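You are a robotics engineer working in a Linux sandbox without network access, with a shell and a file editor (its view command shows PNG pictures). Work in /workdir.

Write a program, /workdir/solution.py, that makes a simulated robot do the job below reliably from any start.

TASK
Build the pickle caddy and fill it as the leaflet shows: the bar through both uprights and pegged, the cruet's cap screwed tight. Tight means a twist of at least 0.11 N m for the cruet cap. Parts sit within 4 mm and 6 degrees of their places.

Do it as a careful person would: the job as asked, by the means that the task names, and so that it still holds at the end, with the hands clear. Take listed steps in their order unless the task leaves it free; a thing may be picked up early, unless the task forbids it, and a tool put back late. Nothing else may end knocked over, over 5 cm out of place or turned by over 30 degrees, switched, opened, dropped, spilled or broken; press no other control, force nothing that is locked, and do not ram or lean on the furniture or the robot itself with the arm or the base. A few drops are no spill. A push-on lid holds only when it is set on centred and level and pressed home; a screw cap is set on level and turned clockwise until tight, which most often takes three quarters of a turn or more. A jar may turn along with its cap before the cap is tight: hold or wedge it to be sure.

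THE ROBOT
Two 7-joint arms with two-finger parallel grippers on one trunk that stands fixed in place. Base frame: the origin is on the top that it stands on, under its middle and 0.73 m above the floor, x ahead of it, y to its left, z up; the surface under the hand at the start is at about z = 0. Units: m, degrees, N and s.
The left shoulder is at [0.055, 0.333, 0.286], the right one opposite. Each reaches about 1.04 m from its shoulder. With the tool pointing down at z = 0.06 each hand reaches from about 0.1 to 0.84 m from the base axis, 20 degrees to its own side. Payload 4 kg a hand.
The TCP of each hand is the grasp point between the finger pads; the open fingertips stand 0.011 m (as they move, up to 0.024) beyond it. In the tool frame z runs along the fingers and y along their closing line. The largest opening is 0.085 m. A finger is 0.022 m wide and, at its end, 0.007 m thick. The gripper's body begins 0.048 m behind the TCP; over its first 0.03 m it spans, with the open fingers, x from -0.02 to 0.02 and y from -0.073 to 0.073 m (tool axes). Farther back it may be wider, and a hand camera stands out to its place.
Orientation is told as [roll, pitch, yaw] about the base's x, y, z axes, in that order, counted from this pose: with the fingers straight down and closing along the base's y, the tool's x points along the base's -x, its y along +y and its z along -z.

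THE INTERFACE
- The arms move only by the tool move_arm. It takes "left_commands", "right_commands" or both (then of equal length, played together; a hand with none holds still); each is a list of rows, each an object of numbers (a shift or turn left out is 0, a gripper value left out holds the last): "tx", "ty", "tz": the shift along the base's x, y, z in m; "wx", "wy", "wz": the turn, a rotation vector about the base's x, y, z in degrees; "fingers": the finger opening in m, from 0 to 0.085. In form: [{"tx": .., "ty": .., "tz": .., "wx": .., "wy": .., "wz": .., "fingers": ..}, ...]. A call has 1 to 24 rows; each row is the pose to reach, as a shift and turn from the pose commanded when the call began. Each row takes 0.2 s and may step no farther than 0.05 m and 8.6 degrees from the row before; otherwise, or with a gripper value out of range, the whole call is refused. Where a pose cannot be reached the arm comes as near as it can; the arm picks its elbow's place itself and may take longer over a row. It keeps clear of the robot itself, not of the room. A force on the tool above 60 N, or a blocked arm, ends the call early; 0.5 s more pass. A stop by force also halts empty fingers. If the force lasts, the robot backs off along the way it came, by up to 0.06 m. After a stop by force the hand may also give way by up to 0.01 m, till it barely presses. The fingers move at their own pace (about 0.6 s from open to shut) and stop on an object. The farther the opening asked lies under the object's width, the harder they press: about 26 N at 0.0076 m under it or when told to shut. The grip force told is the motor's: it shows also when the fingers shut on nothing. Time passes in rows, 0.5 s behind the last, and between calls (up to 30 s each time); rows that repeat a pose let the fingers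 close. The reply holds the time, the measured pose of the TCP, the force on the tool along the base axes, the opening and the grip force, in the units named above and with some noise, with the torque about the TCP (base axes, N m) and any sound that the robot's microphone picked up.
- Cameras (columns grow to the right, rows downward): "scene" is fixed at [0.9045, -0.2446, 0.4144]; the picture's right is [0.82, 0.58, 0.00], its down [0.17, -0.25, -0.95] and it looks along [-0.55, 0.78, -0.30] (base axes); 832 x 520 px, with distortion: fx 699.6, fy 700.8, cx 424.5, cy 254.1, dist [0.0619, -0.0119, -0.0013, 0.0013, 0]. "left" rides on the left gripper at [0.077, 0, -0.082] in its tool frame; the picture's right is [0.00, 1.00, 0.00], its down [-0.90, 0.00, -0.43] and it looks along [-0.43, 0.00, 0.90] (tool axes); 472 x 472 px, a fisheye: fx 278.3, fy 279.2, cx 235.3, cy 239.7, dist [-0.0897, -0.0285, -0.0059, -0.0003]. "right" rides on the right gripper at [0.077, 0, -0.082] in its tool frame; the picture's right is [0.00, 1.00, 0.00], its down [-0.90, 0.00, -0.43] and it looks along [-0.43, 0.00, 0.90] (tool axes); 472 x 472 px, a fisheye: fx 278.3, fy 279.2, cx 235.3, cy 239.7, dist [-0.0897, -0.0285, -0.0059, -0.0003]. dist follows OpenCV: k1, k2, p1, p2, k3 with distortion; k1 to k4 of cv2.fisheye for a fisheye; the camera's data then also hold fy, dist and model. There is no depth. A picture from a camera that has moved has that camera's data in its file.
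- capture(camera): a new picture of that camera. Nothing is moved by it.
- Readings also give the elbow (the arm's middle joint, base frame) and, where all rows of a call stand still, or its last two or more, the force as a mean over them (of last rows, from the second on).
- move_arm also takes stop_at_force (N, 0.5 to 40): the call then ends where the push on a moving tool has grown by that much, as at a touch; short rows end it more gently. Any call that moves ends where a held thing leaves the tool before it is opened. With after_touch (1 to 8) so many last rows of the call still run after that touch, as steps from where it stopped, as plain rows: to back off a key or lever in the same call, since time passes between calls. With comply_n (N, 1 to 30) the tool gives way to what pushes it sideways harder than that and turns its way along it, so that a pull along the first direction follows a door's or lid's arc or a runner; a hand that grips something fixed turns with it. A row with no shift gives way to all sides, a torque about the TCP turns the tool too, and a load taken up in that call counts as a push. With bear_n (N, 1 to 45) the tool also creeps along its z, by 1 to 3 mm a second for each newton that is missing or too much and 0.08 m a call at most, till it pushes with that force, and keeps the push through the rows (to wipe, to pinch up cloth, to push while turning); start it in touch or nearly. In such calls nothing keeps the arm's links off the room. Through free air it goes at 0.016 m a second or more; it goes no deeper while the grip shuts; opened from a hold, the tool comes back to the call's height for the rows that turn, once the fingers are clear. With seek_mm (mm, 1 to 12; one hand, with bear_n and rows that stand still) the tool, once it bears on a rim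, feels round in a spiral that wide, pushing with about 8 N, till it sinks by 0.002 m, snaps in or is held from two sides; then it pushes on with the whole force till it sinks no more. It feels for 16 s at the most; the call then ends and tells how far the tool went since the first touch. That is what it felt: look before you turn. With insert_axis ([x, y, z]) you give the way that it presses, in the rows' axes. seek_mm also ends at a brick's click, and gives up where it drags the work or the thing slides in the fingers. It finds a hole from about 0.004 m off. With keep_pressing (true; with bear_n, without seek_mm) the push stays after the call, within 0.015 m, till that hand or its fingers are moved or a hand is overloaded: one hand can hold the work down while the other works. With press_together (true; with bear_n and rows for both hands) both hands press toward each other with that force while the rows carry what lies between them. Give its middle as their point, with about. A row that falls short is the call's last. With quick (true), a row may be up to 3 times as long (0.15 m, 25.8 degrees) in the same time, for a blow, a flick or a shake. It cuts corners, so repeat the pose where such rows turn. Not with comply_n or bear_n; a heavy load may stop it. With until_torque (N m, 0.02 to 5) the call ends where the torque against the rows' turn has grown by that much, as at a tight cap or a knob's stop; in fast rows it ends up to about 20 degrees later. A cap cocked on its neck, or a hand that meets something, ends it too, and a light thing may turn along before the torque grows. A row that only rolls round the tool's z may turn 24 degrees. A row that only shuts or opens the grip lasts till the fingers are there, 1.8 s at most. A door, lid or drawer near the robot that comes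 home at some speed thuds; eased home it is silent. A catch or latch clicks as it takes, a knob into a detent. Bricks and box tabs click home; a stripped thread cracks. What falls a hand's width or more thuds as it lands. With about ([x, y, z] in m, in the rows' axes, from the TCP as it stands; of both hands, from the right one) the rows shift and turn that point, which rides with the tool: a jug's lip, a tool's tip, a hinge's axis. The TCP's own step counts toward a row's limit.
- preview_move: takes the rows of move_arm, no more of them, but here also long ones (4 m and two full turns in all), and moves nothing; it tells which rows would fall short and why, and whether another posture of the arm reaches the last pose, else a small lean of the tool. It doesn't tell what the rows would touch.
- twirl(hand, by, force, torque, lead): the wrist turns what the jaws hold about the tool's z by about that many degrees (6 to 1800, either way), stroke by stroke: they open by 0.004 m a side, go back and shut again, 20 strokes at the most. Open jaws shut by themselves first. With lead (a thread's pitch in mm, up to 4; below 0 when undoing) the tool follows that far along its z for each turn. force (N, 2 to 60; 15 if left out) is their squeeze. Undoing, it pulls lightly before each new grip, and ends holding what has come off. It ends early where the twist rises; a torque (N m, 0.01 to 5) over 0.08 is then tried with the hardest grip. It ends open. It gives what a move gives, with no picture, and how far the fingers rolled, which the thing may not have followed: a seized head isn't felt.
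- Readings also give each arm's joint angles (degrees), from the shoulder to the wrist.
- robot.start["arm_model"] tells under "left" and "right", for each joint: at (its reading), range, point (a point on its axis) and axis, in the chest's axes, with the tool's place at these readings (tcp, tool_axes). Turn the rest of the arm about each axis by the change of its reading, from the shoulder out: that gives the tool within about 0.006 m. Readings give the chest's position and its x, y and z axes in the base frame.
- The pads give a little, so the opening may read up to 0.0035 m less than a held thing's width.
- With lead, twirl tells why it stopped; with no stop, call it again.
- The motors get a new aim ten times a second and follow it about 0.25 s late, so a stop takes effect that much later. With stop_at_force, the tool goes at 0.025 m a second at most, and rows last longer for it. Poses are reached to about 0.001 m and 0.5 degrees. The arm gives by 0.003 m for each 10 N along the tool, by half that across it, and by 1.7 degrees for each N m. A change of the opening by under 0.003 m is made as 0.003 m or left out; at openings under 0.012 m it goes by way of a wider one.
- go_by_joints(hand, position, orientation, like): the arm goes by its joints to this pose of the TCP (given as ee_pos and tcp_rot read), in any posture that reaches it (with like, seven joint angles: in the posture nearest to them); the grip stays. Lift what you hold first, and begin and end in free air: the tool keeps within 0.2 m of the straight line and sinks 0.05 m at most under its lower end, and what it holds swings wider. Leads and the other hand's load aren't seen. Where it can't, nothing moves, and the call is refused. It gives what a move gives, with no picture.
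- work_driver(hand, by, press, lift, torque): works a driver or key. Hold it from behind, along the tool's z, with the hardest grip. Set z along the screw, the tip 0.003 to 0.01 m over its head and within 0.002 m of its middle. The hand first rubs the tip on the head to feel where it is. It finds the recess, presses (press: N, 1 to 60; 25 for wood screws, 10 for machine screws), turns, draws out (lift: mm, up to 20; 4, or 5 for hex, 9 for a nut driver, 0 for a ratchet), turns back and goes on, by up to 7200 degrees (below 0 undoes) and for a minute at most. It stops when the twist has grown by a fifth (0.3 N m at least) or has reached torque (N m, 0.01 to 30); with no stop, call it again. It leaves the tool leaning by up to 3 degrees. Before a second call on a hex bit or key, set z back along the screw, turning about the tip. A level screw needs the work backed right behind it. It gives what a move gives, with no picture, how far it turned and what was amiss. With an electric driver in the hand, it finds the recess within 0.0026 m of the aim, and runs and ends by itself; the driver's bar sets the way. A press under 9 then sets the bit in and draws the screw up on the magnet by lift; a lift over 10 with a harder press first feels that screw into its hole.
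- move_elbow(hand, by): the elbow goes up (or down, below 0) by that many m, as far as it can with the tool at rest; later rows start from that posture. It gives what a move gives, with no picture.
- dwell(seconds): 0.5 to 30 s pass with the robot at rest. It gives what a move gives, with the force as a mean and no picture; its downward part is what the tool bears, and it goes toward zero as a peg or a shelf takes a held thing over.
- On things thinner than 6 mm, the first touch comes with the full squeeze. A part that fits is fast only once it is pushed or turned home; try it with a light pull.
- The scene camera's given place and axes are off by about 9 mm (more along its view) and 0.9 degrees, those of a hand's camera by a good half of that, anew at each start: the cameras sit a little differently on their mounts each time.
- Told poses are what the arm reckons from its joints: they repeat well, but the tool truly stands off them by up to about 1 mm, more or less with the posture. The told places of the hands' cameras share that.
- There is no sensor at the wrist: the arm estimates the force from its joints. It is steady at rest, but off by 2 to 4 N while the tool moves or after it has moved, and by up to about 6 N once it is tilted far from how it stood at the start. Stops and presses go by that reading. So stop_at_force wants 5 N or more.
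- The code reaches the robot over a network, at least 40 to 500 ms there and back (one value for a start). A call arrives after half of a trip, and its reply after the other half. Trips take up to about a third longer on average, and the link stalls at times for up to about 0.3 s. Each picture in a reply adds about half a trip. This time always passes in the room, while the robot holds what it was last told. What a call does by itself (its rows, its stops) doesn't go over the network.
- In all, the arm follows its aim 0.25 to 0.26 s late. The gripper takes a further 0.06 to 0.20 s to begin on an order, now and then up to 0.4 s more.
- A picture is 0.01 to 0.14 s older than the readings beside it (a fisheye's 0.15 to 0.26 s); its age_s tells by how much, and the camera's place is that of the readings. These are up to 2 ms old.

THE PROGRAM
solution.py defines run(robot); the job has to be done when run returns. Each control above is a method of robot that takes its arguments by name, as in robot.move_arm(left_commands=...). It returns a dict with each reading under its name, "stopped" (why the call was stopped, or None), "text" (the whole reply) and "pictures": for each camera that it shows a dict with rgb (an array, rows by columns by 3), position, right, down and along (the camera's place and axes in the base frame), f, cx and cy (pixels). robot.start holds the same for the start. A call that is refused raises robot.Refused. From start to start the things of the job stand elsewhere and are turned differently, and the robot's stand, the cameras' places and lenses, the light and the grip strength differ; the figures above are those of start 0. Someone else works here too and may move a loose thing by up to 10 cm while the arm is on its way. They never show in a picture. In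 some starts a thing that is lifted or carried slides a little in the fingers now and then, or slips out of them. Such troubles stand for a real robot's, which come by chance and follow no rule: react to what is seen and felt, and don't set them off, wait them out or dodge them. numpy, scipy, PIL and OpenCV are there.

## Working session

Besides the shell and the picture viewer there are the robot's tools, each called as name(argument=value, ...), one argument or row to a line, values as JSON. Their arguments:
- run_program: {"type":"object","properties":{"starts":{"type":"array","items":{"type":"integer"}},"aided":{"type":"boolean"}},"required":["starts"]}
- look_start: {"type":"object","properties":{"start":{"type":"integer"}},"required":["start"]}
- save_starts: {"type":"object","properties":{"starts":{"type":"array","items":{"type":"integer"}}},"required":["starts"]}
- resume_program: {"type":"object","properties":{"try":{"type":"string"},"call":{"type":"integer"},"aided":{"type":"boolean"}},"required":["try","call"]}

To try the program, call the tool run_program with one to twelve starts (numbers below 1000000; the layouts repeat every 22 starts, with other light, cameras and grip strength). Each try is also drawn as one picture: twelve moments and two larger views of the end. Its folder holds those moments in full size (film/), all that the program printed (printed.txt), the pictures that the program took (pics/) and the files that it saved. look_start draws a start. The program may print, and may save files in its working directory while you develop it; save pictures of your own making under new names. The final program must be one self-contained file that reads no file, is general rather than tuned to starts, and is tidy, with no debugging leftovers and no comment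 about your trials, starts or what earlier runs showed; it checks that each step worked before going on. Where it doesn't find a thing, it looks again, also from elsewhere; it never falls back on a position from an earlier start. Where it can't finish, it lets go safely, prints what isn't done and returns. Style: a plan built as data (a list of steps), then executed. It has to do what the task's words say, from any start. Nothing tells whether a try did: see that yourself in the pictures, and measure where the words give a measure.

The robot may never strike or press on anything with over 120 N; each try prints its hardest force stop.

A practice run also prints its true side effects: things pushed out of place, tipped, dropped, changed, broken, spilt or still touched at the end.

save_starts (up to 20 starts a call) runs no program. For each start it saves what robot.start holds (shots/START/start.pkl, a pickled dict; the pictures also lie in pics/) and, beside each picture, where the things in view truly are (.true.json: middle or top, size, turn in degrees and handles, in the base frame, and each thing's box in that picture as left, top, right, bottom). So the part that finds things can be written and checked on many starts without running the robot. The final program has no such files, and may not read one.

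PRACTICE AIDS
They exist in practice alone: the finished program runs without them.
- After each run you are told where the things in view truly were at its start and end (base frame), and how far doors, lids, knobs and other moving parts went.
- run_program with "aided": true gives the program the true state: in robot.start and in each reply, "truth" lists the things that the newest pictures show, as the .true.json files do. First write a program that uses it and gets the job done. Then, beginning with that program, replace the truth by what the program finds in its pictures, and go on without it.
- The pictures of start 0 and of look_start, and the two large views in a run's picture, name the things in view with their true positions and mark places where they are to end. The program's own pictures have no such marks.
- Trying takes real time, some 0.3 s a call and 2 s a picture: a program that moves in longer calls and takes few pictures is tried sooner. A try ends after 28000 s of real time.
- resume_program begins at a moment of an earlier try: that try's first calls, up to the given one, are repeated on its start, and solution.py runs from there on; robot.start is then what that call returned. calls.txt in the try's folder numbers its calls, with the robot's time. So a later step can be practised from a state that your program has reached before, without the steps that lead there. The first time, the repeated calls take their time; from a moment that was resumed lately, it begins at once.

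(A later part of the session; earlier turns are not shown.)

```bash
cd /workdir && cat src/10_geometry.py src/20_parts.py
```

```text
"""Builds the pickle caddy with the left arm and fills it as its leaflet shows.

The parts are found by fitting their known shapes to pictures of the hand camera. The job is
the list PLAN at the end of this file; each step is planned, carried out and checked in turn.
Lengths are in metres and angles in radians, but for tables that say otherwise.
"""
import functools
import itertools
from dataclasses import dataclass, field, replace

import cv2
import numpy as np
from scipy.spatial.transform import Rotation

MM = 0.001
DEG = np.pi / 180
X, Y, Z = np.eye(3)


class Trouble(Exception):
    """An attempt at a step did not work out."""


# ---------------------------------------------------------------- geometry

def norm(v):
    return np.sqrt(np.einsum("...i,...i", v, v))


def unit(v):
    v = np.asarray(v, float)
    return v / np.maximum(norm(v)[..., None], 1e-12)


def turn(vector):
    return Rotation.from_rotvec(vector).as_matrix()


def turn_vector(rotation):
    return Rotation.from_matrix(rotation).as_rotvec()


def swing(a, b):
    """The smallest rotation that takes direction a to direction b."""
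    axis = np.cross(a, b)
    if norm(axis) < 1e-9:
        axis = np.cross(a, X if abs(a[0]) < 0.9 else Y)
    return turn(unit(axis) * angle_between(a, b))


def angle_between(a, b):
    return np.arctan2(norm(np.cross(a, b)), np.dot(a, b))


def wrap(angle):
    return (angle + np.pi) % (2 * np.pi) - np.pi


def frame(position=(0, 0, 0), rotation=None):
    pose = np.eye(4)
    pose[:3, 3] = position
    if rotation is not None:
        pose[:3, :3] = rotation
    return pose


def inverse(pose):
    return frame(-pose[:3, 3] @ pose[:3, :3], pose[:3, :3].T)


def carry(pose, points):
    """Points given in the pose's axes, told in the outer axes."""
    return points @ pose[:3, :3].T + pose[:3, 3]


def local(pose, points):
    """Points given in the outer axes, told in the pose's axes."""
    return (points - pose[:3, 3]) @ pose[:3, :3]


def shifted(pose, shift):
    return frame(pose[:3, 3] + shift, pose[:3, :3])


def turned(pose, rotation, about):
    return frame(about + rotation @ (pose[:3, 3] - about), rotation @ pose[:3, :3])


def heading(direction):
    return np.arctan2(direction[1], direction[0])


def level(angle):
    return np.array([np.cos(angle), np.sin(angle), 0.0])


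def tilt_of(pose):
    return angle_between(pose[:3, 2], Z)


def spread(low, high, step):
    """Evenly spaced middles of the pieces into which low..high is cut."""
    count = max(1, int(np.ceil((high - low) / step)))
    return low + (np.arange(count) + 0.5) * (high - low) / count


# ---------------------------------------------------------------- solids

class Solid:
    """A shape with a bounding box (low, high), a signed distance, skin points and edges."""
    low = high = skin = None
    round = False

    @property
    def middle(self):
        return (self.low + self.high) / 2

    @property
    def radius(self):
        return norm(self.high - self.low) / 2

    def cuts(self, starts, directions, near, far, depth=0.15 * MM):
        """Which rays pass through the solid between the distances near and far."""
        slopes = np.where(np.abs(directions) < 1e-9, 1e-9, directions)
        a, b = (self.low + depth - starts) / slopes, (self.high - depth - starts) / slopes
        enter = np.maximum(np.minimum(a, b).max(axis=1), near)
        leave = np.minimum(np.maximum(a, b).min(axis=1), far)
        hit = leave > enter
        if hit.any():
            steps = enter[hit, None] + (leave - enter)[hit, None] * spread(0, 1, 1 / 24)
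            points = starts[hit, None] + steps[..., None] * directions[hit, None]
            hit[hit] = self.distance(points).min(axis=1) < -depth
        return hit


class Lathe(Solid):
    """A solid of revolution about z; its profile (radius, height in mm) runs from foot to top."""
    round = True
    CELL, BORDER = 0.25 * MM, 10 * MM

    def __init__(self, profile):
        self.profile = np.array(profile, float) * MM
        radius, height = self.profile.max(axis=0)
        self.low, self.high = np.array([-radius, -radius, 0]), np.array([radius, radius, height])
        runs = np.diff(self.profile, axis=0)
        self.normals = unit(np.c_[runs[:, 1], -runs[:, 0]])
        self.table = self._distance_table(radius, height)
        rings = [a + t * run for a, run in zip(self.profile, runs)
                 for t in np.r_[0, spread(0, 1, 5 * MM / norm(run))]]
        self.skin = np.vstack([self._ring(r, z, 5 * MM)[0] for r, z in rings])

    def _distance_table(self, radius, height):
        r, z = np.meshgrid(np.arange(0, radius + self.BORDER, self.CELL),
                           np.arange(-self.BORDER, height + self.BORDER, self.CELL), indexing="ij")
        grid = np.stack([r, z], axis=-1)
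        nearest, inside = np.full(r.shape, np.inf), np.zeros(r.shape, bool)
        for a, b in zip(self.profile, self.profile[1:]):
            t = np.clip((grid - a) @ (b - a) / ((b - a) @ (b - a)), 0, 1)
            nearest = np.minimum(nearest, norm(grid - a - t[..., None] * (b - a)))
            if a[1] != b[1]:
                crossing = a[0] + (z - a[1]) * (b[0] - a[0]) / (b[1] - a[1])
                inside ^= ((a[1] > z) != (b[1] > z)) & (r < crossing)
        return np.where(inside, -nearest, nearest)

    @staticmethod
    def _ring(r, z, step):
        angles = spread(0, 2 * np.pi, min(step / max(r, MM), 30 * DEG))
        outward = np.c_[np.cos(angles), np.sin(angles), 0 * angles]
        return r * outward + z * Z, outward

    def distance(self, points):
        r = np.hypot(points[..., 0], points[..., 1]) / self.CELL
        z = (points[..., 2] + self.BORDER) / self.CELL
        i, j = np.minimum(r, self.table.shape[0] - 1), np.clip(z, 0, self.table.shape[1] - 1)
        beyond = np.hypot(r - i, z - j) * self.CELL
        near = self.table[np.rint(i).astype(int), np.rint(j).astype(int)]
        return np.where(beyond > 0, np.maximum(near + 0.7 * beyond, beyond + self.BORDER * 0.9), near)

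    def edges(self, eye, step):
        """Points and tangents of the rims and outlines that face the eye."""
        points, tangents = [], []
        for (r, z), before, after in zip(self.profile[1:-1], self.normals, self.normals[1:]):
            if before[0] * after[1] - before[1] * after[0] <= 0:
                continue
            ring, outward = self._ring(r, z, step)
            sight = np.c_[np.sum((eye - ring) * outward, axis=1), eye[2] - ring[:, 2]]
            first, second = sight @ before > 0, sight @ after > 0
            keep = (first | second) if before @ after < 0.6 else (first != second)
            points.append(ring[keep])
            tangents.append(np.cross(Z, outward[keep]))
        for a, b, (out, up) in zip(self.profile, self.profile[1:], self.normals):
            grazing = (a[0] - up * (eye[2] - a[1]) / max(out, 1e-6)) / max(norm(eye[:2]), 1e-6)
            if out < 0.1 or abs(grazing) >= 1:
                continue
            along = a + spread(0, 1, step / norm(b - a))[:, None] * (b - a)
            for side in (-1, 1):
                outward = level(heading(eye) + side * np.arccos(grazing))
                points.append(along[:, :1] * outward + along[:, 1:] * Z)
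                tangents.append(np.tile(unit((b - a)[0] * outward + (b - a)[1] * Z), (len(along), 1)))
        return np.vstack(points), np.vstack(tangents)


def box_distance(points, low, high):
    gap = np.maximum(low - points, points - high)
    return np.sqrt(np.square(np.maximum(gap, 0)).sum(axis=-1)) + np.minimum(gap.max(axis=-1), 0)


class Blocks(Solid):
    """Boxes (x0, x1, y0, y1, z0, z1) less box holes and upright bores (x, y, r, floor), in mm."""

    def __init__(self, boxes, holes=(), bores=(), outlined=True):
        self.boxes = [np.reshape(b, (3, 2)).T * MM for b in boxes]
        self.holes = [np.reshape(b, (3, 2)).T * MM for b in holes]
        self.bores = np.reshape(bores, (-1, 4)) * MM
        self.low = np.min([b[0] for b in self.boxes], axis=0)
        self.high = np.max([b[1] for b in self.boxes], axis=0)
        if outlined:
            self.lines = self._outer_edges()
            self.skin = self._skin()

    def distance(self, points):
        d = np.min([box_distance(points, *b) for b in self.boxes], axis=0)
        for hole in self.holes:
            d = np.maximum(d, -box_distance(points, *hole))
        for x, y, r, floor in self.bores:
            wall = r - np.hypot(points[..., 0] - x, points[..., 1] - y)
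            d = np.maximum(d, np.minimum(wall, points[..., 2] - floor))
        return d

    def _outer_edges(self):
        points, tangents = [], []
        holes = [np.clip(hole, self.low, self.high) for hole in self.holes]
        for box, axis, i, j in itertools.product(self.boxes + holes, range(3), (0, 1), (0, 1)):
            u, v = (axis + 1) % 3, (axis + 2) % 3
            line = np.zeros((len(spread(*box[:, axis], MM)), 3))
            line[:, axis], line[:, u], line[:, v] = spread(*box[:, axis], MM), box[i, u], box[j, v]
            filled = sum(self.distance(line + 0.2 * MM * (a * np.eye(3)[u] + b * np.eye(3)[v])) < 0
                         for a in (-1, 1) for b in (-1, 1))
            points.append(line[filled == 1])
            tangents.append(np.tile(np.eye(3)[axis], (len(points[-1]), 1)))
        for x, y, r, _ in self.bores:
            ring, outward = Lathe._ring(r, self.high[2], MM)
            points.append(ring + (x, y, 0))
            tangents.append(np.cross(Z, outward))
        return np.vstack(points), np.vstack(tangents)

    def _skin(self):
        step = max(4 * MM, self.radius / 14)
        points = [self.lines[0][::int(step / MM)]]
        for box, axis, side in itertools.product(self.boxes, range(3), (0, 1)):
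            ticks = [box[side:side + 1, k] if k == axis else spread(*box[:, k], step) for k in range(3)]
            face = np.array(list(itertools.product(*ticks)))
            points.append(face[np.abs(self.distance(face)) < 1e-6])
        return np.vstack(points)

    def edges(self, eye, step):
        every = max(1, int(round(step / MM)))
        return self.lines[0][every // 2::every], self.lines[1][every // 2::every]


# ---------------------------------------------------------------- the parts (sizes in mm)

BOARD_TOP = 12 * MM
WELLS = {"cruet": (-36, 36, 23.7, 6), "shaker": (36, 36, 17.7, 6),
         "white crock": (-36, -35, 28.7, 6), "blue crock": (36, -35, 28.7, 6)}
SLOT_X, PEG_X, WINDOW_Z = 88, 100, 126

BASE = Blocks([(-105, 105, -75, 75, 0, 24)],
              [(x - 5.3, x + 5.3, -18.3, 18.3, 6, 30) for x in (-SLOT_X, SLOT_X)], list(WELLS.values()))
UPRIGHT = Blocks([(-5, 5, -28, 28, 18, 146), (-5, 5, -18, 18, 0, 18)],
                 [(-9, 9, -9, 9, WINDOW_Z - 9, WINDOW_Z + 9)])
PEG = Blocks([(-3.5, 3.5, -12, 12, 22, 52), (-3.5, 3.5, -3.5, 3.5, 0, 22)])
BAR = Blocks([(-125, 125, -8, 8, -8, 8)], [(x - 4.1, x + 4.1, -4.1, 4.1, -12, 12) for x in (-PEG_X, PEG_X)])
CROCK = Lathe([(0, 0), (28, 0), (28, 52), (24.5, 52), (24.5, 30), (0, 30)])
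LID = Lathe([(0, 0), (24.5, 0), (24.5, 6), (28, 7.3), (28, 8.5), (14, 12), (7.8, 12), (7.8, 22), (6.2, 26), (0, 26)])
CRUET = Lathe([(0, 0), (23, 0), (23, 50), (14, 60), (10.6, 60), (10.6, 74), (8, 74), (8, 73), (0, 73)])
CAP = Lathe([(0, 12), (12, 12), (12, 0), (16, 0), (16, 14), (14, 17), (9, 19), (3.5, 20), (2.5, 28), (0, 28)])
SHAKER = Lathe([(0, 0), (17, 0), (17, 56.5), (17.3, 56.5), (17.3, 59.5), (17, 59.5), (17, 78), (13, 78),
                (13, 80), (0, 80)])
TABLE = Blocks([(-3000, 0, -1500, 1500, -30, 0)], outlined=False)
BOARD = Blocks([(-150, 150, -360, 360, 0, 12)])
LEAFLET = Blocks([(-328, 0, -210, 210, -2, 0)])
LEAFLET_SLOPE = 54 * DEG
LEAFLET_STAND = Blocks([(-328, 0, -210, 210, -190, 0)])
COLUMN = Lathe([(0, 0), (50, 0), (50, 330), (0, 330)])
RACKS = {UPRIGHT: Blocks([(-11, 11, -24, 24, 0, 16)]), PEG: Blocks([(-9, 9, -9, 9, 0, 18)])}


@dataclass(eq=False)
class Thing:
    """Something in the room, with the pose at which it is believed to be."""
    name: str
    solid: Solid
    paint: str = None
    pose: np.ndarray = None

    @property
    def centre(self):
        return carry(self.pose, self.solid.middle)

    def distance(self, points):
        return self.solid.distance(local(self.pose, points))

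    def at(self, pose):
        return Thing(self.name, self.solid, self.paint, pose)


PARTS = {"base": (BASE, "wood"), "upright 1": (UPRIGHT, "wood"), "upright 2": (UPRIGHT, "wood"),
         "bar": (BAR, "teak"), "shaker": (SHAKER, "yellow red"), "cruet": (CRUET, "brown"),
         "blue crock": (CROCK, "blue red"), "blue lid": (LID, "blue"),
         "white crock": (CROCK, "cream white"), "white lid": (LID, "white"),
         "peg 1": (PEG, "red"), "peg 2": (PEG, "red"), "cap": (CAP, "red")}


# ---------------------------------------------------------------- the hand (tool axes, mm)

CAMERA_PLACE = np.array([77, 0, -82]) * MM


def fingertip(opening):
    """How far the fingertips stand beyond the TCP."""
    return np.sqrt((57 * MM) ** 2 - (opening / 2 - 4.9 * MM) ** 2) - 32.3 * MM


def hand_boxes(opening):
    """The hand as boxes: first the two pads and the two fingers, then links, body and cameras."""
    half, tip = opening / 2 / MM, fingertip(opening) / MM
    knuckle_y, knuckle_z = np.interp(half, (0, 25, 42.5), (63, 69, 69)), np.interp(half, (0, 42.5), (-63, -92))
    one_side = [(-11, 11, half, half + 7, tip - 38, tip), (-11, 11, half + 7, half + 13, tip - 38, tip - 5),
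                (-15, 15, half + 1, half + 20, tip - 45, tip - 36), (-15, 15, half + 1, half + 33, tip - 54, tip - 42)]
    for t in (0.17, 0.5, 0.83):
        z = tip - 50 + t * (knuckle_z - tip + 50)
        outer = half + 33 + min(1, t + 0.17) * (knuckle_y - half - 33)
        inner = max(0, half + 1 - (t + 0.17) * half * 1.1)
        one_side.append((-19, 19, inner, max(outer, half + 33), z - 9, z + 9))
    both = [b for x0, x1, y0, y1, z0, z1 in one_side for b in ((x0, x1, y0, y1, z0, z1), (x0, x1, -y1, -y0, z0, z1))]
    return both + [(-17, 17, -30, 30, -100, -48), (-36, 36, -38, 38, -165, -98), (-56, -30, -20, 20, -122, -82),
                   (62, 98, -14, 14, -118, -82), (35, 76, -46, 46, -168, -130), (-44, 44, -44, 44, -330, -165)]
```

```bash
cd /workdir && cat src/30_views.py src/35_fit.py
```

```text
# ---------------------------------------------------------------- pictures

def ramp(value, zero, one):
    return np.clip((value - zero) / (one - zero), 0, 1)


def band(value, a, b, c, d):
    return ramp(value, a, b) * ramp(value, d, c)


PAINTS = {
    "red": lambda hue, sat, light: band(hue, -22, -12, 9, 14) * ramp(sat, 0.35, 0.55) * ramp(light, 0.12, 0.25),
    "brown": lambda hue, sat, light: band(hue, 2, 9, 28, 36) * ramp(sat, 0.2, 0.36) * band(light, 0.04, 0.1, 0.75, 0.95),
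    "teak": lambda hue, sat, light: band(hue, 8, 14, 30, 35) * ramp(sat, 0.28, 0.42) * ramp(light, 0.15, 0.3),
    "wood": lambda hue, sat, light: band(hue, 24, 31, 62, 72) * band(sat, 0.1, 0.2, 0.74, 0.86) * ramp(light, 0.2, 0.35),
    "yellow": lambda hue, sat, light: band(hue, 28, 36, 60, 70) * ramp(sat, 0.58, 0.72) * ramp(light, 0.15, 0.3),
    "blue": lambda hue, sat, light: band(hue, -165, -152, -122, -108) * ramp(sat, 0.25, 0.42) * ramp(light, 0.05, 0.12),
    "cream": lambda hue, sat, light: band(hue, 10, 28, 65, 90) * band(sat, 0.03, 0.07, 0.26, 0.34) * ramp(light, 0.3, 0.5),
    "white": lambda hue, sat, light: ramp(sat, 0.18, 0.11) * ramp(light, 0.85, 1.2),
    "grey": lambda hue, sat, light: ramp(sat, 0.4, 0.25),
    "black": lambda hue, sat, light: ramp(sat, 0.45, 0.3) * ramp(light, 0.75, 0.55),
}


class Mount:
    """How the hand camera truly sits, against where it is told to sit."""

    def __init__(self):
        self.offset = np.eye(4)


class View:
    """One picture of the hand camera."""

    def __init__(self, picture, tool, opening, mount):
        axes = Rotation.from_matrix(np.array([picture["right"], picture["down"], picture["along"]]).T)
        self.told, self.mount, self.tool = frame(picture["position"], axes.as_matrix()), mount, tool
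        self.focal = np.array([picture["f"], picture["fy"]])
        self.middle = np.array([picture["cx"], picture["cy"]])
        self.lens = np.r_[1, picture["dist"]]
        boxes = hand_boxes(opening)
        self.hand = [Thing("hand", Blocks(part, outlined=False), pose=tool)
                     for part in (boxes[0:4:2], boxes[1:4:2], boxes[4:14:2], boxes[5:14:2], boxes[14:15])]
        self.rgb = np.asarray(picture["rgb"], np.uint8)
        smooth = cv2.GaussianBlur(self.rgb.astype(np.float32), (0, 0), 0.7)
        smooth = smooth / self._table_colour(smooth)
        hue, sat, light = cv2.split(cv2.cvtColor(smooth, cv2.COLOR_RGB2HSV))
        self.tones = (hue + 180) % 360 - 180, sat, light
        red, green, blue = cv2.split(smooth)
        self.shades = cv2.merge([(red + green + blue) / 3, 0.8 * (red - green), 0.6 * (green - blue)])
        self._paints = {}
        self.past_hand = np.ones(self.rgb.shape[:2], np.float32)
        for box in boxes[:15]:
            corners = np.array(list(itertools.product(*np.reshape(box, (3, 2))))) * MM
            cv2.fillConvexPoly(self.past_hand, self.hull(carry(tool, corners)), 0)
        self.past_hand = cv2.erode(self.past_hand, np.ones((15, 15)))

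    @staticmethod
    def _table_colour(image):
        pixels = image[:image.shape[0] * 2 // 3:3, ::3].reshape(-1, 3)
        top = pixels.max(axis=1)
        grey = pixels[(top - pixels.min(axis=1) < 0.2 * top) & (top > 110) & (top < 250)]
        if len(grey) < 100:
            return np.full(3, 200, np.float32)
        cast = np.median(grey / grey.mean(axis=1, keepdims=True), axis=0)
        return (cast * max(160, np.percentile(grey.mean(axis=1), 65))).astype(np.float32)

    @property
    def pose(self):
        return self.told @ self.mount.offset

    @property
    def eye(self):
        return self.pose[:3, 3]

    def paint(self, names):
        """For each pixel, how well its colour suits one of those paints."""
        if names not in self._paints:
            suits = np.max([PAINTS[name](*self.tones) for name in names.split()], axis=0)
            self._paints[names] = suits.astype(np.float32)
        return self._paints[names]

    def _bend(self, angle):
        return angle * np.polynomial.polynomial.polyval(angle * angle, self.lens)

    def lens_pixels(self, seen):
        off_axis = np.maximum(np.hypot(seen[..., 0], seen[..., 1]), 1e-9)
        angle = np.arctan2(off_axis, seen[..., 2])
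        bent = self._bend(np.minimum(angle, 1.15)) + np.maximum(angle - 1.15, 0)
        return seen[..., :2] * (bent / off_axis)[..., None] * self.focal + self.middle

    def pixels(self, points):
        return self.lens_pixels(local(self.pose, points))

    def hull(self, points):
        return cv2.convexHull(np.rint(self.pixels(points)).astype(np.int32))

    def rays(self, pixels):
        flat = (np.asarray(pixels, float) - self.middle) / self.focal
        angles = np.linspace(0, 1.15, 200)
        angle = np.interp(norm(flat), self._bend(angles), angles)[..., None]
        return np.concatenate([unit(flat) * np.sin(angle), np.cos(angle)], axis=-1) @ self.pose[:3, :3].T

    def table_x(self):
        """For each pixel, the x at which its ray meets the table's level."""
        rays = self.rays(np.indices(self.rgb.shape[1::-1]).T)
        return self.eye[0] - rays[..., 0] * self.eye[2] / np.minimum(rays[..., 2], -0.05)

    def shows(self, pixels):
        size = np.array(self.rgb.shape[1::-1])
        return np.all((pixels > 4) & (pixels < size - 5), axis=-1) & (norm((pixels - self.middle) / self.focal) < 0.88)

    def hidden(self, points, things, margin=0.0):
        """Which points lie behind one of the things, or within the margin of doing so."""
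        result = np.zeros(len(points), bool)
        for thing in things:
            starts, eye = local(thing.pose, points), local(thing.pose, self.eye)
            result |= thing.solid.cuts(starts, unit(eye - starts), MM + 2 * margin, norm(eye - starts), 0.15 * MM - margin)
        return result


def sample(image, pixels):
    """The image's values at an array of pixel positions."""
    flat = np.asarray(pixels, np.float32).reshape(-1, pixels.shape[-2], 2)
    values = cv2.remap(image, flat, None, cv2.INTER_LINEAR, borderMode=cv2.BORDER_REPLICATE)
    return values.reshape(pixels.shape[:-1] + image.shape[2:])


# ---------------------------------------------------------------- fitting shapes to pictures

MOST_SWELL = 0.8


class Outline:
    """The edges of a thing that one view should show."""

    def __init__(self, view, thing, others=()):
        self.view, self.thing = view, thing
        eye = local(thing.pose, view.eye)
        pixel = norm(eye - thing.solid.middle) / view.focal[0]
        points, tangents = thing.solid.edges(eye, max(MM, 2 * pixel, thing.solid.radius / 70))
        for things, margin in (([], 0), ([thing], 0), (view.hand, 1.2 * MM), (others, 0.5 * MM + pixel)):
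            placed = carry(thing.pose, points)
            keep = ~view.hidden(placed, things, margin) if things else view.shows(view.pixels(placed))
            points, tangents = points[keep], tangents[keep]
        sight = unit(points - eye)
        across = np.cross(tangents, sight)
        keep = norm(across) > 0.25
        self.points, sight, across = points[keep], sight[keep], unit(across[keep])
        ahead, behind = (thing.solid.cuts(self.points + side * 1.5 * pixel * across, sight, -1, 1) for side in (1, -1))
        self.rim = ahead != behind
        self.outward = np.where((ahead & ~behind)[:, None], -across, across)
        self.swell = 0.0

    def __len__(self):
        return len(self.points)

    def search(self, reach):
        """Looks for each point's edge within so many pixels; keeps its place and how clear it is."""
        view, pose = self.view, self.thing.pose
        pixels = view.pixels(carry(pose, self.points))
        self.normals = unit(view.pixels(carry(pose, self.points + MM * self.outward)) - pixels)
        pixels = pixels + self.swell * self.rim[:, None] * self.normals
        steps = np.arange(-reach - 3, reach + 3.1, 0.5)
        lines = pixels[:, None] + steps[:, None] * self.normals[:, None]
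        beside = self.normals[:, None, ::-1] * (0.8, -0.8)
        shades = (sample(view.shades, lines + beside) + sample(view.shades, lines - beside)) / 2
        slope = norm(shades[:, 2:] - shades[:, :-2])
        strength = slope[:, 5:-5]
        peaks = (strength >= slope[:, 4:-6]) & (strength > slope[:, 6:-4])
        paint = sample(view.paint(self.thing.paint), lines)
        within, beyond = (paint[:, :-12] + paint[:, 2:-10]) / 2, (paint[:, 12:] + paint[:, 10:-2]) / 2
        suits = np.where(self.rim[:, None], within * (1 - 0.55 * beyond), 0.7 * np.maximum(within, beyond))
        clear = peaks * strength ** 2 / (strength ** 2 + 0.025 ** 2) * (0.2 + 0.8 * suits)
        favour = (0.6 + 0.4 * strength / (strength + 0.1)) * np.exp(-0.7 * (steps[6:-6] / reach) ** 2)
        rows, best = np.arange(len(self)), np.argmax(clear * favour, axis=1)
        a, b, c = (slope[rows, best + 5 + k] for k in (-1, 0, 1))
        self.offsets = steps[best + 6] + 0.25 * np.clip((c - a) / np.maximum(2 * b - a - c, 1e-9), -2, 2)
        self.found = pixels + self.offsets[:, None] * self.normals
        self.clear = clear[rows, best]

    def equations(self, spread_px):
        """Weighted misses, and how they change with the thing's pose, its rim's swell and the camera's mount."""
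        view, camera = self.view, self.view.pose
        placed = carry(self.thing.pose, self.points)
        seen = local(camera, placed)
        pixels = view.lens_pixels(seen)
        slopes = np.stack([np.sum((view.lens_pixels(seen + 1e-5 * axis) - pixels) * self.normals, axis=1) / 1e-5
                           for axis in (X, Y, Z)], axis=1)
        misses = np.sum((self.found - pixels) * self.normals, axis=1) - self.swell * self.rim
        weights = np.sqrt(self.clear / (1 + (misses / spread_px) ** 2) ** 2)
        outer = slopes @ camera[:3, :3].T
        changes = np.c_[outer, np.cross(placed - self.thing.centre, outer), self.rim, -slopes, -np.cross(seen, slopes)]
        return weights * misses, weights[:, None] * changes


@dataclass
class Belief:
    """How far a thing may lie from a pose: shifts in mm and turns in degrees along the axes."""
    pose: np.ndarray
    shifts: tuple = (20, 20, 20)
    turns: tuple = (30, 30, 30)
    axes: np.ndarray = field(default_factory=lambda: np.eye(3))

    def equations(self, thing):
        gaps = np.r_[carry(self.pose, thing.solid.middle) - thing.centre,
                     turn_vector(self.pose[:3, :3] @ thing.pose[:3, :3].T)]
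        rows = np.kron(np.eye(2), self.axes.T) / np.r_[np.multiply(self.shifts, MM), np.multiply(self.turns, DEG)][:, None]
        return rows @ gaps, rows


def fit(thing, views, belief=None, others=(), reaches=(6, 4, 2.5, 2), mount=None):
    """Moves the thing (and the mount, if given) till its edges lie on those in the views.

    Glare makes a bright thing look a little larger than it is, so its rim may swell or shrink.
    """
    belief, swell = belief or Belief(thing.pose), 0.0
    for number, reach in enumerate(reaches):
        if number == 0 or reaches[number - 1] > 2.6:
            outlines = [o for o in (Outline(view, thing, others) for view in views) if len(o) > 3]
        for outline in outlines:
            outline.swell = swell
            outline.search(reach)
        for _ in range(2):
            gaps, rows = belief.equations(thing)
            equations = [(gaps, np.c_[rows, np.zeros((6, 7))]), ([-swell * reach], reach * np.eye(13)[6:7])]
            equations += [outline.equations(0.45 * reach) for outline in outlines]
            if mount is not None:
                leeway = np.repeat([5 * MM, DEG], 3)
                equations.append((-np.r_[mount.offset[:3, 3], turn_vector(mount.offset[:3, :3])] / leeway,
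                                  np.eye(13)[7:] / leeway[:, None]))
            misses, changes = (np.concatenate(part) for part in zip(*equations))
            step = np.linalg.lstsq(changes[:, :7 if mount is None else 13], misses, rcond=None)[0]
            thing.pose = shifted(turned(thing.pose, turn(step[3:6]), thing.centre), step[:3])
            swell = float(np.clip(swell + step[6], -MOST_SWELL, MOST_SWELL))
            for outline in outlines:
                outline.swell = swell
            if mount is not None:
                mount.offset = mount.offset @ frame(step[7:10], turn(step[10:]))
    fit.swell = swell
    return agreement(outlines)


def agreement(outlines):
    """The share of the outlines' points that lie on a fitting edge; inner edges count less."""
    met, total = 0.0, 8.0
    for outline in outlines:
        outline.search(2)
        weights = np.where(outline.rim, 1.0, 0.35)
        met += np.sum(weights * np.minimum(outline.clear / 0.55, 1) * np.exp(-(outline.offsets / 1.1) ** 2))
        total += weights.sum()
    return met / total
```

```bash
cd /workdir && cat src/40_find.py src/50_arm.py src/55_plan.py
```

```text
# ---------------------------------------------------------------- finding things

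MAP_CELL = 3 * MM


def ground(points, others):
    """The height of what lies under the points: the table, the board or the base."""
    height = np.zeros(points.shape[:-1])
    for slab in (other for other in others if other.solid in (BOARD, BASE)):
        over = np.all(np.abs(local(slab.pose, points)[..., :2]) < slab.solid.high[:2], axis=-1)
        height[over] = np.maximum(height[over], slab.pose[2, 3] + slab.solid.high[2])
    return height


def settled(solid, rotations, spot, others):
    """For each rotation, the pose in which the solid touches the ground with its middle over the spot."""
    middle = solid.skin.mean(axis=0)
    points = np.einsum("kij,nj->kni", rotations, solid.skin - middle) + (spot[0], spot[1], 0)
    heights = (ground(points, others) - points[..., 2]).max(axis=1)
    return [frame((spot[0], spot[1], z) - rotation @ middle, rotation) for z, rotation in zip(heights, rotations)]


def plain_rests(solid):
    """The poses in which a solid stands or lies on the board."""
    if solid in (BOARD, LEAFLET):
        return [frame(rotation=turn((solid is LEAFLET) * LEAFLET_SLOPE * Y))]
    rotations = [np.eye(3)]
    if solid in (CRUET, SHAKER, UPRIGHT, PEG, BAR):
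        rotations.append(turn(90 * DEG * (X if solid is BAR else Y)))
    return [shifted(pose, BOARD_TOP * Z) for pose in settled(solid, np.array(rotations), (0, 0), [])]


def round_rests(solid, spot, others):
    """The poses in which a round solid over that spot tips no further."""
    poses = []
    for yaw in spread(0, np.pi, 18 * DEG):
        rotations = Rotation.from_rotvec(np.radians(np.arange(0, 360, 6))[:, None] * level(yaw)).as_matrix()
        ring = settled(solid, rotations, spot, others)
        heights = np.array([carry(pose, solid.skin.mean(axis=0))[2] for pose in ring])
        lowest = np.min([np.roll(heights, k) for k in (-2, -1, 1, 2)], axis=0)
        poses += [pose for pose, stays in zip(ring, heights < lowest + 0.3 * MM) if stays]
    return poses


def telling_pixels(view, others):
    """The pixels that show neither the hand, nor a known part, nor the floor beyond the table."""
    mask = view.past_hand.copy()
    for other in others:
        if other.solid is TABLE:
            mask *= 1 - view.paint("brown red") * (view.table_x > other.pose[0, 3] - 2 * MM)
        elif other.name in PARTS and other.solid is not BASE and (other.centre - view.eye) @ view.pose[:3, 2] > 50 * MM:
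            cv2.fillConvexPoly(mask, view.hull(carry(other.pose, other.solid.skin)), 0)
    return mask


def paint_map(views, masks, paint, points):
    """How well each point suits the paint, as a mean over the views."""
    total, weight = 0.0, 2.0
    for view, mask in zip(views, masks):
        pixels = view.pixels(points)
        seen = view.shows(pixels) * sample(mask, pixels) / np.maximum(norm(points - view.eye), 0.3) ** 2
        total, weight = total + seen * sample(view.paint(paint), pixels), weight + seen
    return (total / weight).astype(np.float32)


def map_cells(area):
    xs, ys = np.meshgrid(*(np.arange(low, high, MAP_CELL) for low, high in area.T), indexing="ij")
    return np.stack([xs, ys, 0 * xs], axis=-1)


def table_edge(views, board):
    """The x at which the grey of the table ends in front of the board."""
    cells = map_cells(board.centre[:2] + np.array([[0.16, -0.36], [0.4, 0.36]]))
    grey = np.median(paint_map(views, [view.past_hand for view in views], "grey", cells), axis=1)
    return cells[np.argmax(np.cumsum(grey - 0.5)), 0, 0]


def footprint_kernel(points):
    """Weights that reward paint just within the points' hull and punish it just outside."""
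    half = int(norm(points).max() / MAP_CELL) + 7
    inside = np.zeros((2 * half + 1, 2 * half + 1), np.uint8)
    hull = cv2.convexHull(np.rint(16 * (points[:, ::-1] / MAP_CELL + half)).astype(np.int32))
    cv2.fillConvexPoly(inside, hull, 1, shift=4)
    brush = cv2.getStructuringElement(cv2.MORPH_ELLIPSE, (11, 11))
    outer, inner = cv2.dilate(inside, brush) - inside, inside - cv2.erode(inside, brush)
    return (inner / inner.sum() - 0.85 * outer / outer.sum()).astype(np.float32)


def guesses(thing, views, area, others, count):
    """Rough poses at which the paint seen from above suits the thing's footprint, best first."""
    cells, masks = map_cells(area), [telling_pixels(view, others) for view in views]
    solid, found = thing.solid, []
    for rest in plain_rests(solid):
        skin = carry(rest, solid.skin)
        low, high = (0, 12 * MM) if solid is LEAFLET else np.percentile(skin[:, 2], (50, 85))
        image = np.minimum(*(paint_map(views, masks, thing.paint, cells + height * Z) for height in (low, high)))
        outline = skin[(skin[:, 2] > low - 15 * MM) & (skin[:, 2] < high + 15 * MM)]
        step = min(30 * DEG, 8 * MM / norm(outline[:, :2]).max())
        yaws = np.arange(-np.pi / 2, np.pi / 2, step)
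        if solid.round and tilt_of(rest) < DEG:
            yaws = yaws[:1]
        elif solid is LEAFLET:
            yaws = yaws[np.abs(yaws) < 15 * DEG]
        scores = np.array([cv2.filter2D(image, -1, footprint_kernel((outline @ turn(yaw * Z).T)[:, :2]),
                                        borderType=cv2.BORDER_REPLICATE) for yaw in yaws])
        best = scores.max(axis=0)
        for other in (other for other in others if other.solid not in (TABLE, BOARD)):
            near = norm((cells - other.centre)[..., :2]) < other.solid.radius + 30 * MM
            best[near] *= other.distance(cells[near] + low * Z) > 0.7 * solid.high[:2].min()
        for _ in range(count):
            cell = np.unravel_index(best.argmax(), best.shape)
            found.append((best[cell], frame(cells[cell], turn(yaws[scores[:, cell[0], cell[1]].argmax()] * Z)) @ rest))
            best[norm(cells - cells[cell]) < min(solid.radius * 1.3, 60 * MM)] = 0
    found.sort(key=lambda guess: -guess[0])
    return [pose for score, pose in found[:count] if score > max(0.06, 0.4 * found[0][0])]


def best_views(views, point, count=4):
    """The nearest views that show the point."""
    def shows(view):
        pixel = view.pixels(point[None])
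        return view.shows(pixel)[0] and sample(view.past_hand, pixel)[0] > 0.5

    return sorted(filter(shows, views), key=lambda view: norm(view.eye - point))[:count]


def cover(thing, views):
    """How well the thing's silhouettes cover its paint and nothing else."""
    total, points = 0.0, carry(thing.pose, thing.solid.skin[::3])
    for view in views:
        hull = view.hull(points)
        left, top = np.maximum(hull.min(axis=0)[0], 0)
        right, bottom = hull.max(axis=0)[0] + 1
        paint = view.paint(thing.paint)[top:max(bottom, top), left:max(right, left)]
        if paint.size:
            mask = cv2.fillConvexPoly(np.zeros_like(paint), hull - (left, top), 1)
            total += np.sum(mask * (paint - 0.45)) * norm(thing.centre - view.eye) ** 2
    return total


def best_cover(thing, views):
    """The thing's pose, shifted over the ground to where it covers its paint best."""
    pose = thing.pose
    for step in np.array([8, 6, 4, 2.5, 1.5]) * MM:
        nearby = [pose] + [shifted(pose, step * level(angle)) for angle in spread(0, 2 * np.pi, 61 * DEG)]
        pose = max(nearby, key=lambda pose: cover(thing.at(pose), views))
    return pose


def ways_to_lie(thing, views, others):
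    """The poses near the thing's rough one that are worth a close fit."""
    solid, middle = thing.solid, thing.solid.skin.mean(axis=0)
    spot = carry(thing.pose, middle)
    if solid in (BOARD, LEAFLET):
        return [thing.pose]
    if not solid.round:
        yaws = (0, 180) if solid is BASE or tilt_of(thing.pose) > DEG else (0, 60, 120) if solid is PEG else (0,)
        rotations = np.array([turn(yaw * DEG * Z) @ thing.pose[:3, :3] for yaw in yaws])
        return settled(solid, rotations, spot, [other for other in others if other.solid is BOARD])
    spot = carry(best_cover(thing.at(frame((spot[0], spot[1], ground(spot[None], others)[0]))), views), middle)
    chosen = [frame((spot[0], spot[1], ground(spot[None], others)[0]))]
    rests = sorted(round_rests(solid, spot, others), key=lambda pose: -cover(thing.at(pose), views))
    for low, high, apart in ((5, 45, 12), (45, 110, 50), (110, 181, 40))[:3 if solid in (LID, CAP) else 2]:
        kind = [pose for pose in rests if low < tilt_of(pose) / DEG < high]
        chosen += kind[:1] + [pose for pose in kind if angle_between(pose[:3, 2], kind[0][:3, 2]) > apart * DEG][:1]
    return chosen[:1] + [best_cover(thing.at(pose), views) for pose in chosen[1:]]


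def at_rest(thing):
    """How far a thing that rests in about this pose may differ from it."""
    if thing.solid in (BASE, BOARD, LEAFLET):
        return Belief(thing.pose, (20, 20, 0.01), (0.01, 0.01, 10))
    if not thing.solid.round:
        return Belief(thing.pose, (8, 8, 0.2), (0.4, 0.4, 15))
    if tilt_of(thing.pose) < DEG or (abs(tilt_of(thing.pose) - 90 * DEG) < DEG and thing.solid in (CRUET, SHAKER)):
        return Belief(thing.pose, (8, 8, 0.05), (0.02, 0.02, 15))
    return Belief(thing.pose, (8, 8, 1.5), (5, 5, 15))


def match(thing, views, others):
    """Fits the thing from a rough pose, whichever way it lies; tells how well that went, and the pose."""
    reaches = (9, 6, 4, 2.5, 2)
    if thing.solid not in (BASE, BOARD, LEAFLET):
        views, reaches = best_views(views, thing.centre), (6, 4, 2.5, 2)
    trials = [thing.at(pose) for pose in ways_to_lie(thing, views, others)]
    results = [(fit(trial, views, at_rest(trial), others, reaches), trial.pose) for trial in trials]
    return max(results, key=lambda result: result[0] - 0.04 * (tilt_of(result[1]) > DEG) - 0.03 * tilt_of(result[1]))


def search(thing, views, others, area, count=3):
    """Fits of the thing in the area, as pairs of how well it fits and its pose, best first."""
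    results = [match(thing.at(pose), views, others) for pose in guesses(thing, views, area, others, count)]
    return sorted(results, key=lambda result: -result[0])


def missing(thing, view, others):
    """Whether the view shows none of the thing's paint where the thing should be in plain sight."""
    points = carry(thing.pose, thing.solid.skin[::max(1, len(thing.solid.skin) // 60)])
    points = points[view.shows(view.pixels(points)) & (norm(points - view.eye) < 0.45)]
    pixels = view.pixels(points[~view.hidden(points, view.hand + others, 3 * MM)])
    return len(pixels) > 35 and sample(view.paint(thing.paint), pixels).mean() < 0.1


# ---------------------------------------------------------------- moving an arm

POINTING_DOWN = np.diag([-1.0, 1.0, -1.0])
WIDE_OPEN = 85 * MM


def tool_axes(yaw, lean=(0, 0, 0)):
    return turn(lean) @ turn(yaw * Z) @ POINTING_DOWN


def backed(tool, distance):
    return shifted(tool, -distance * tool[:3, 2])


def gap_between(a, b):
    """The distance and the angle between two poses."""
    return norm(b[:3, 3] - a[:3, 3]), norm(turn_vector(b[:3, :3] @ a[:3, :3].T))


def line(start, end, step=45 * MM, angle=8 * DEG):
    """Poses along the straight way from start (left out) to end."""
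    distance, rotation = gap_between(start, end)
    count = max(1, int(np.ceil(max(distance / step, rotation / angle))))
    shift, spin = end[:3, 3] - start[:3, 3], turn_vector(end[:3, :3] @ start[:3, :3].T)
    return [frame(start[:3, 3] + shift * k / count, turn(spin * k / count) @ start[:3, :3])
            for k in range(1, count + 1)]


def rows_through(poses, step=45 * MM, angle=8 * DEG):
    """Evenly paced poses along a chain of poses, the first left out; they halt at its sharp corners."""
    rows, passed = [poses[0]], []
    for pose in (pose for a, b in zip(poses, poses[1:]) for pose in line(a, b, step / 6, angle / 6)):
        distance, rotation = gap_between(rows[-1], pose)
        chord = unit(pose[:3, 3] - rows[-1][:3, 3])
        cut = max((norm(np.cross(chord, other[:3, 3] - rows[-1][:3, 3])) for other in passed), default=0)
        if distance > step or rotation > angle or cut > 3 * MM:
            rows.append(passed[-1])
            passed = []
        passed.append(pose)
    rows.append(poses[-1])
    paced = []
    for before, row, after in zip(rows, rows[1:], rows[2:]):
        arriving, leaving = row[:3, 3] - before[:3, 3], after[:3, 3] - row[:3, 3]
        sharp = norm(arriving) > 15 * MM and angle_between(arriving, leaving) > 40 * DEG
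        paced += [row, row] if sharp else [row]
    return paced + line(rows[-2], rows[-1], 0.4 * step)


class Arm:
    """The readings and the moves of one arm."""

    def __init__(self, robot, side):
        self.robot, self.side = robot, side
        self.note(robot.start)

    def note(self, reply):
        def read(name):
            return np.array(reply[f"{self.side}_{name}"], float)

        rotation = Rotation.from_euler("xyz", read("tcp_rot"), degrees=True).as_matrix()
        self.pose = frame(read("ee_pos"), rotation @ POINTING_DOWN)
        self.opening, self.force, self.torque = float(read("opening")), read("wrist_force"), read("torque")
        self.stopped = reply["stopped"]

    def _commands(self, poses, opening):
        rows = []
        for pose in poses:
            step = np.r_[pose[:3, 3] - self.pose[:3, 3], turn_vector(pose[:3, :3] @ self.pose[:3, :3].T) / DEG]
            rows.append(dict(zip(("tx", "ty", "tz", "wx", "wy", "wz"), map(float, step))))
            if opening is not None:
                rows[-1]["fingers"] = float(np.clip(opening, 0, WIDE_OPEN))
        return {f"{self.side}_commands": rows}

    def play(self, poses, opening=None, **options):
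        """Plays the poses as rows; tells whether all of them ran."""
        while poses:
            rows, poses = poses[:24], poses[24:]
            self.note(self.robot.move_arm(**self._commands(rows, opening), **options))
            if self.stopped:
                return False
            if poses:
                poses = line(self.pose, poses[0]) + poses[1:]
        return True

    def move(self, pose, step=45 * MM, opening=None, **options):
        return self.play(line(self.pose, pose, step), opening, **options)

    def set_opening(self, opening):
        self.play([self.pose], opening)

    def rest(self, seconds=0.5):
        self.note(self.robot.dwell(seconds=seconds))


# ---------------------------------------------------------------- reach and room of the left hand

SHOULDER = np.array([0.055, 0.333, 0.286])
UPPER_ARM, FOREARM, HAND_LENGTH = 0.421, 0.314, 0.309
SHORTEST_SPAN, LONGEST_SPAN = 0.275, 0.718
APPROACH = 50 * MM


def polar(tool):
    """The wrist's bearing, radius and height about the shoulder, the tool's roll and its lean."""
    wrist = backed(tool, HAND_LENGTH)[:3, 3] - SHOULDER
    lean = swing(-Z, tool[:3, 2])
    yaw = heading(-lean.T @ tool[:3, 0])
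    return np.r_[heading(wrist), norm(wrist[:2]), wrist[2], wrap(heading(wrist) - yaw - np.pi),
                 turn(-yaw * Z) @ turn_vector(lean)]


def from_polar(values):
    bearing, radius, height, roll = values[:4]
    rotation = turn((bearing - roll - np.pi) * Z) @ tool_axes(0, values[4:])
    return backed(frame(SHOULDER + radius * level(bearing) + height * Z, rotation), -HAND_LENGTH)


def strain(tool):
    """How awkward a pose is for the arm; infinite where it is out of reach."""
    wrist = backed(tool, HAND_LENGTH)[:3, 3] - SHOULDER
    span = norm(wrist)
    if not SHORTEST_SPAN < span < LONGEST_SPAN or tool[2, 2] > -np.cos(63 * DEG) or norm(wrist[:2]) < 0.17:
        return np.inf
    droop = np.arccos((span ** 2 + FOREARM ** 2 - UPPER_ARM ** 2) / (2 * span * FOREARM))
    bend = angle_between(turn(droop * unit(np.cross(Z, wrist))) @ wrist, tool[:3, 2])
    roll = polar(tool)[3]
    if bend > 108 * DEG or abs(roll) > 160 * DEG or abs(heading(wrist)) > 125 * DEG:
        return np.inf
    return (roll / (130 * DEG)) ** 4 + ramp(span, 0.66, LONGEST_SPAN) ** 2 + ramp(span, 0.32, SHORTEST_SPAN) ** 2


@functools.cache
def hand_skin(millimetres):
    """Points all over the hand at that opening."""
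    points = []
    for box in hand_boxes(millimetres * MM):
        ends = np.reshape(box, (3, 2))
        step = np.interp(ends[2, 1], (-165, -60, -10), (14, 7, 4))
        grid = np.stack(np.meshgrid(*(np.linspace(a, b, int((b - a) / step) + 2) for a, b in ends)), axis=-1)
        points.append(grid[np.any((grid == ends[:, 0]) | (grid == ends[:, 1]), axis=-1)])
    return np.vstack(points) * MM


def hand_points(tool, opening):
    return carry(tool, hand_skin(round(opening / MM)))


def gaps(points, things, enough=20 * MM):
    """How near the points come to each thing, as far as that is under enough."""
    found = [enough]
    low, high = points.min(axis=0), points.max(axis=0)
    for thing in things:
        if box_distance(thing.centre, low, high) < thing.solid.radius + enough:
            seen = local(thing.pose, points)
            near = seen[np.all((seen > thing.solid.low - enough) & (seen < thing.solid.high + enough), axis=1)]
            found.append(thing.solid.distance(near).min(initial=enough))
    return np.array(found)


def crowding(points, things):
    """How closely things crowd round the points; infinite where one touches."""
    found = gaps(points, things, 12 * MM)
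    return np.inf if found.min() < 0.9 * MM else 3 * np.sum((1 - found / (12 * MM)) ** 2)


def route(start, goal, body, things, margin=14 * MM):
    """Poses from start to goal, round the shoulder and just high enough for the body to pass."""
    a, b = polar(start), polar(goal)
    count = int(max(gap_between(start, goal)[0] / (20 * MM), norm((b - a)[3:]) / (9 * DEG))) + 2
    ways, lifts = np.linspace(a, b, count), []

    def raised(values, lift):
        height = values[2] + lift
        radius = np.clip(values[1], np.sqrt(max(SHORTEST_SPAN ** 2 - height ** 2, 0)), np.sqrt(0.727 ** 2 - height ** 2))
        return from_polar(np.r_[values[0], radius, height, values[3:]])

    for values in ways:
        clear = (lift for lift in np.arange(0, 0.3, 10 * MM)
                 if gaps(carry(raised(values, lift), body), things, margin).min() >= margin)
        lifts.append(next(clear, None))
    if None in lifts:
        raise Trouble("there is no free way for the hand")
    rising = np.minimum(np.maximum.accumulate(lifts), np.maximum.accumulate(lifts[::-1])[::-1])
    lifts = np.max([rising, np.r_[rising[1:], 0], np.r_[0, rising[:-1]]], axis=0)
    return [start] + [raised(values, lift) for values, lift in zip(ways, lifts)] + [goal]


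def viewpoints(thing, others, opening, near):
    """Two tool poses from which the camera sees the thing closely and from different sides."""
    point, offers, chosen = thing.centre, [], []
    leans = [np.zeros(3)] + [tilt * DEG * level(way) for tilt in (18, 36) for way in spread(0, 2 * np.pi, 45 * DEG)]
    for yaw, lean, distance in itertools.product(spread(0, 2 * np.pi, 20 * DEG), leans, (70 * MM, 110 * MM)):
        tool = backed(frame(point, tool_axes(yaw, lean)), distance + min(thing.solid.radius, 70 * MM))
        cost = strain(tool) + (norm(lean) / (20 * DEG)) ** 2 + 10 * distance
        if cost < np.inf:
            offers.append((cost, tool))
    for _ in range(2):
        roll = polar(chosen[-1] if chosen else near)[3]
        for _, tool in sorted(offers, key=lambda offer: offer[0] + 0.4 * abs(polar(offer[1])[3] - roll)):
            eye = carry(tool, CAMERA_PLACE)
            sight = np.linspace(point, eye, 40)[6:]
            apart = all(angle_between(eye - point, carry(other, CAMERA_PLACE) - point) > 27 * DEG for other in chosen)
            if apart and gaps(sight, others).min() > 8 * MM and gaps(hand_points(tool, opening), others).min() > 16 * MM:
                chosen.append(tool)
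                break
    return chosen


# ---------------------------------------------------------------- ways to hold the parts

ALL_ROUND, BY_FACES, BY_EDGES = tuple(range(0, 360, 15)), (90, 270), (0, 180)
SLANTS = sorted({side * slant for slant in (0, 10, 20, 32, 45, 57, 72, 90, 105, 120, 135) for side in (1, -1)}, key=abs)


@dataclass(frozen=True)
class Grip:
    """A point of a part between the pads, how far the tips reach past it, and the part's width there (mm)."""
    point: tuple
    depth: float
    width: float
    spins: tuple = ALL_ROUND
    cost: float = 0.0

    @property
    def opening(self):
        return min(WIDE_OPEN, (self.width + 18) * MM)

    def tool(self, spin, slant):
        """The tool's pose in the part's axes."""
        over = frame(np.multiply(self.point, MM), tool_axes(0, slant * DEG * Y))
        return frame(rotation=turn(spin * DEG * Z)) @ backed(over, fingertip(self.width * MM) - self.depth * MM)


GRIPS = {
    CROCK: [Grip((0, 0, 38), 10, 56)],
    CRUET: [Grip((0, 0, 41), 9, 46)],
    SHAKER: [Grip((0, 0, 66), 12, 34), Grip((0, 0, 62), 6, 34, cost=1)],
    LID: [Grip((0, 0, 20), 6.5, 15.6), Grip((0, 0, 21), 3, 15.6, cost=3), Grip((0, 0, 6), 2, 56, cost=8)],
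    CAP: [Grip((0, 0, 8), 5.5, 32), Grip((0, 0, 9), 3, 32, cost=2), Grip((0, 0, 9), 0, 32, cost=5)],
    UPRIGHT: [Grip((0, 0, 125), 20, 56, BY_EDGES), Grip((0, 0, 110), 0, 56, BY_EDGES, 3),
              Grip((0, 0, 110), -6, 56, BY_EDGES, 5), Grip((0, 0, 123), 19, 10, BY_FACES, 6)],
    PEG: [Grip((0, 0, 44), 5.5, 7, BY_FACES), Grip((0, 0, 44), -7, 24, BY_EDGES, 8)],
}


@dataclass
class Hold:
    """How to take a thing to a goal: the grip, and the tool's poses where it takes and where it leaves it."""
    cost: float
    grip: Grip
    take: np.ndarray
    leave: np.ndarray


def easy_poses(thing, grip, slant, others, opening):
    """The least awkward few tool poses for that grip on the thing, each with its cost."""
    tools = [thing.pose @ grip.tool(spin, slant) for spin in grip.spins]
    found = []
    costs = [strain(tool) + strain(backed(tool, APPROACH)) + 12 * (1 + tool[2, 2]) ** 2 for tool in tools]
    for cost, tool in sorted(zip(costs, tools), key=lambda offer: offer[0]):
        if cost == np.inf or (len(found) > 2 and cost > sorted(c for c, _ in found)[2]):
            break
        swept = np.vstack([hand_points(tool, grip.width * MM), hand_points(shifted(tool, 20 * MM * Z), grip.width * MM)]
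                          + [hand_points(backed(tool, share * APPROACH), opening) for share in (0, 0.5, 1)])
        cost += crowding(swept, others)
        if cost < np.inf and thing.distance(hand_points(tool, opening)).min() > 2 * MM:
            found.append((cost, tool))
    return found


def find_hold(thing, goal, others, grips, slants=SLANTS, avoid=()):
    """The best way to take the thing to the goal in one grip, or None; tool poses to avoid cost more."""
    best = None
    for base_cost, grip, slant in sorted(((grip.cost + abs(slant) / 9, grip, slant) for grip in grips
                                          for slant in slants), key=lambda offer: offer[0]):
        if best and base_cost > best.cost:
            break
        takes = easy_poses(thing, grip, slant, others, grip.opening)
        leaves = easy_poses(thing.at(goal), grip, slant, others, (grip.width + 9) * MM) if takes else []
        for (a, take), (b, leave) in itertools.product(takes, leaves):
            tried = sum(gap_between(take, pose)[1] < 25 * DEG and gap_between(take, pose)[0] < 20 * MM for pose in avoid)
            rolling = abs(polar(take)[3] - polar(leave)[3]) * (0.2 + 2 * norm(leave[:2, 2]))
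            if best is None or base_cost + a + b + rolling + 4 * tried < best.cost:
                best = Hold(base_cost + a + b + rolling + 4 * tried, grip, take, leave)
    return best
```

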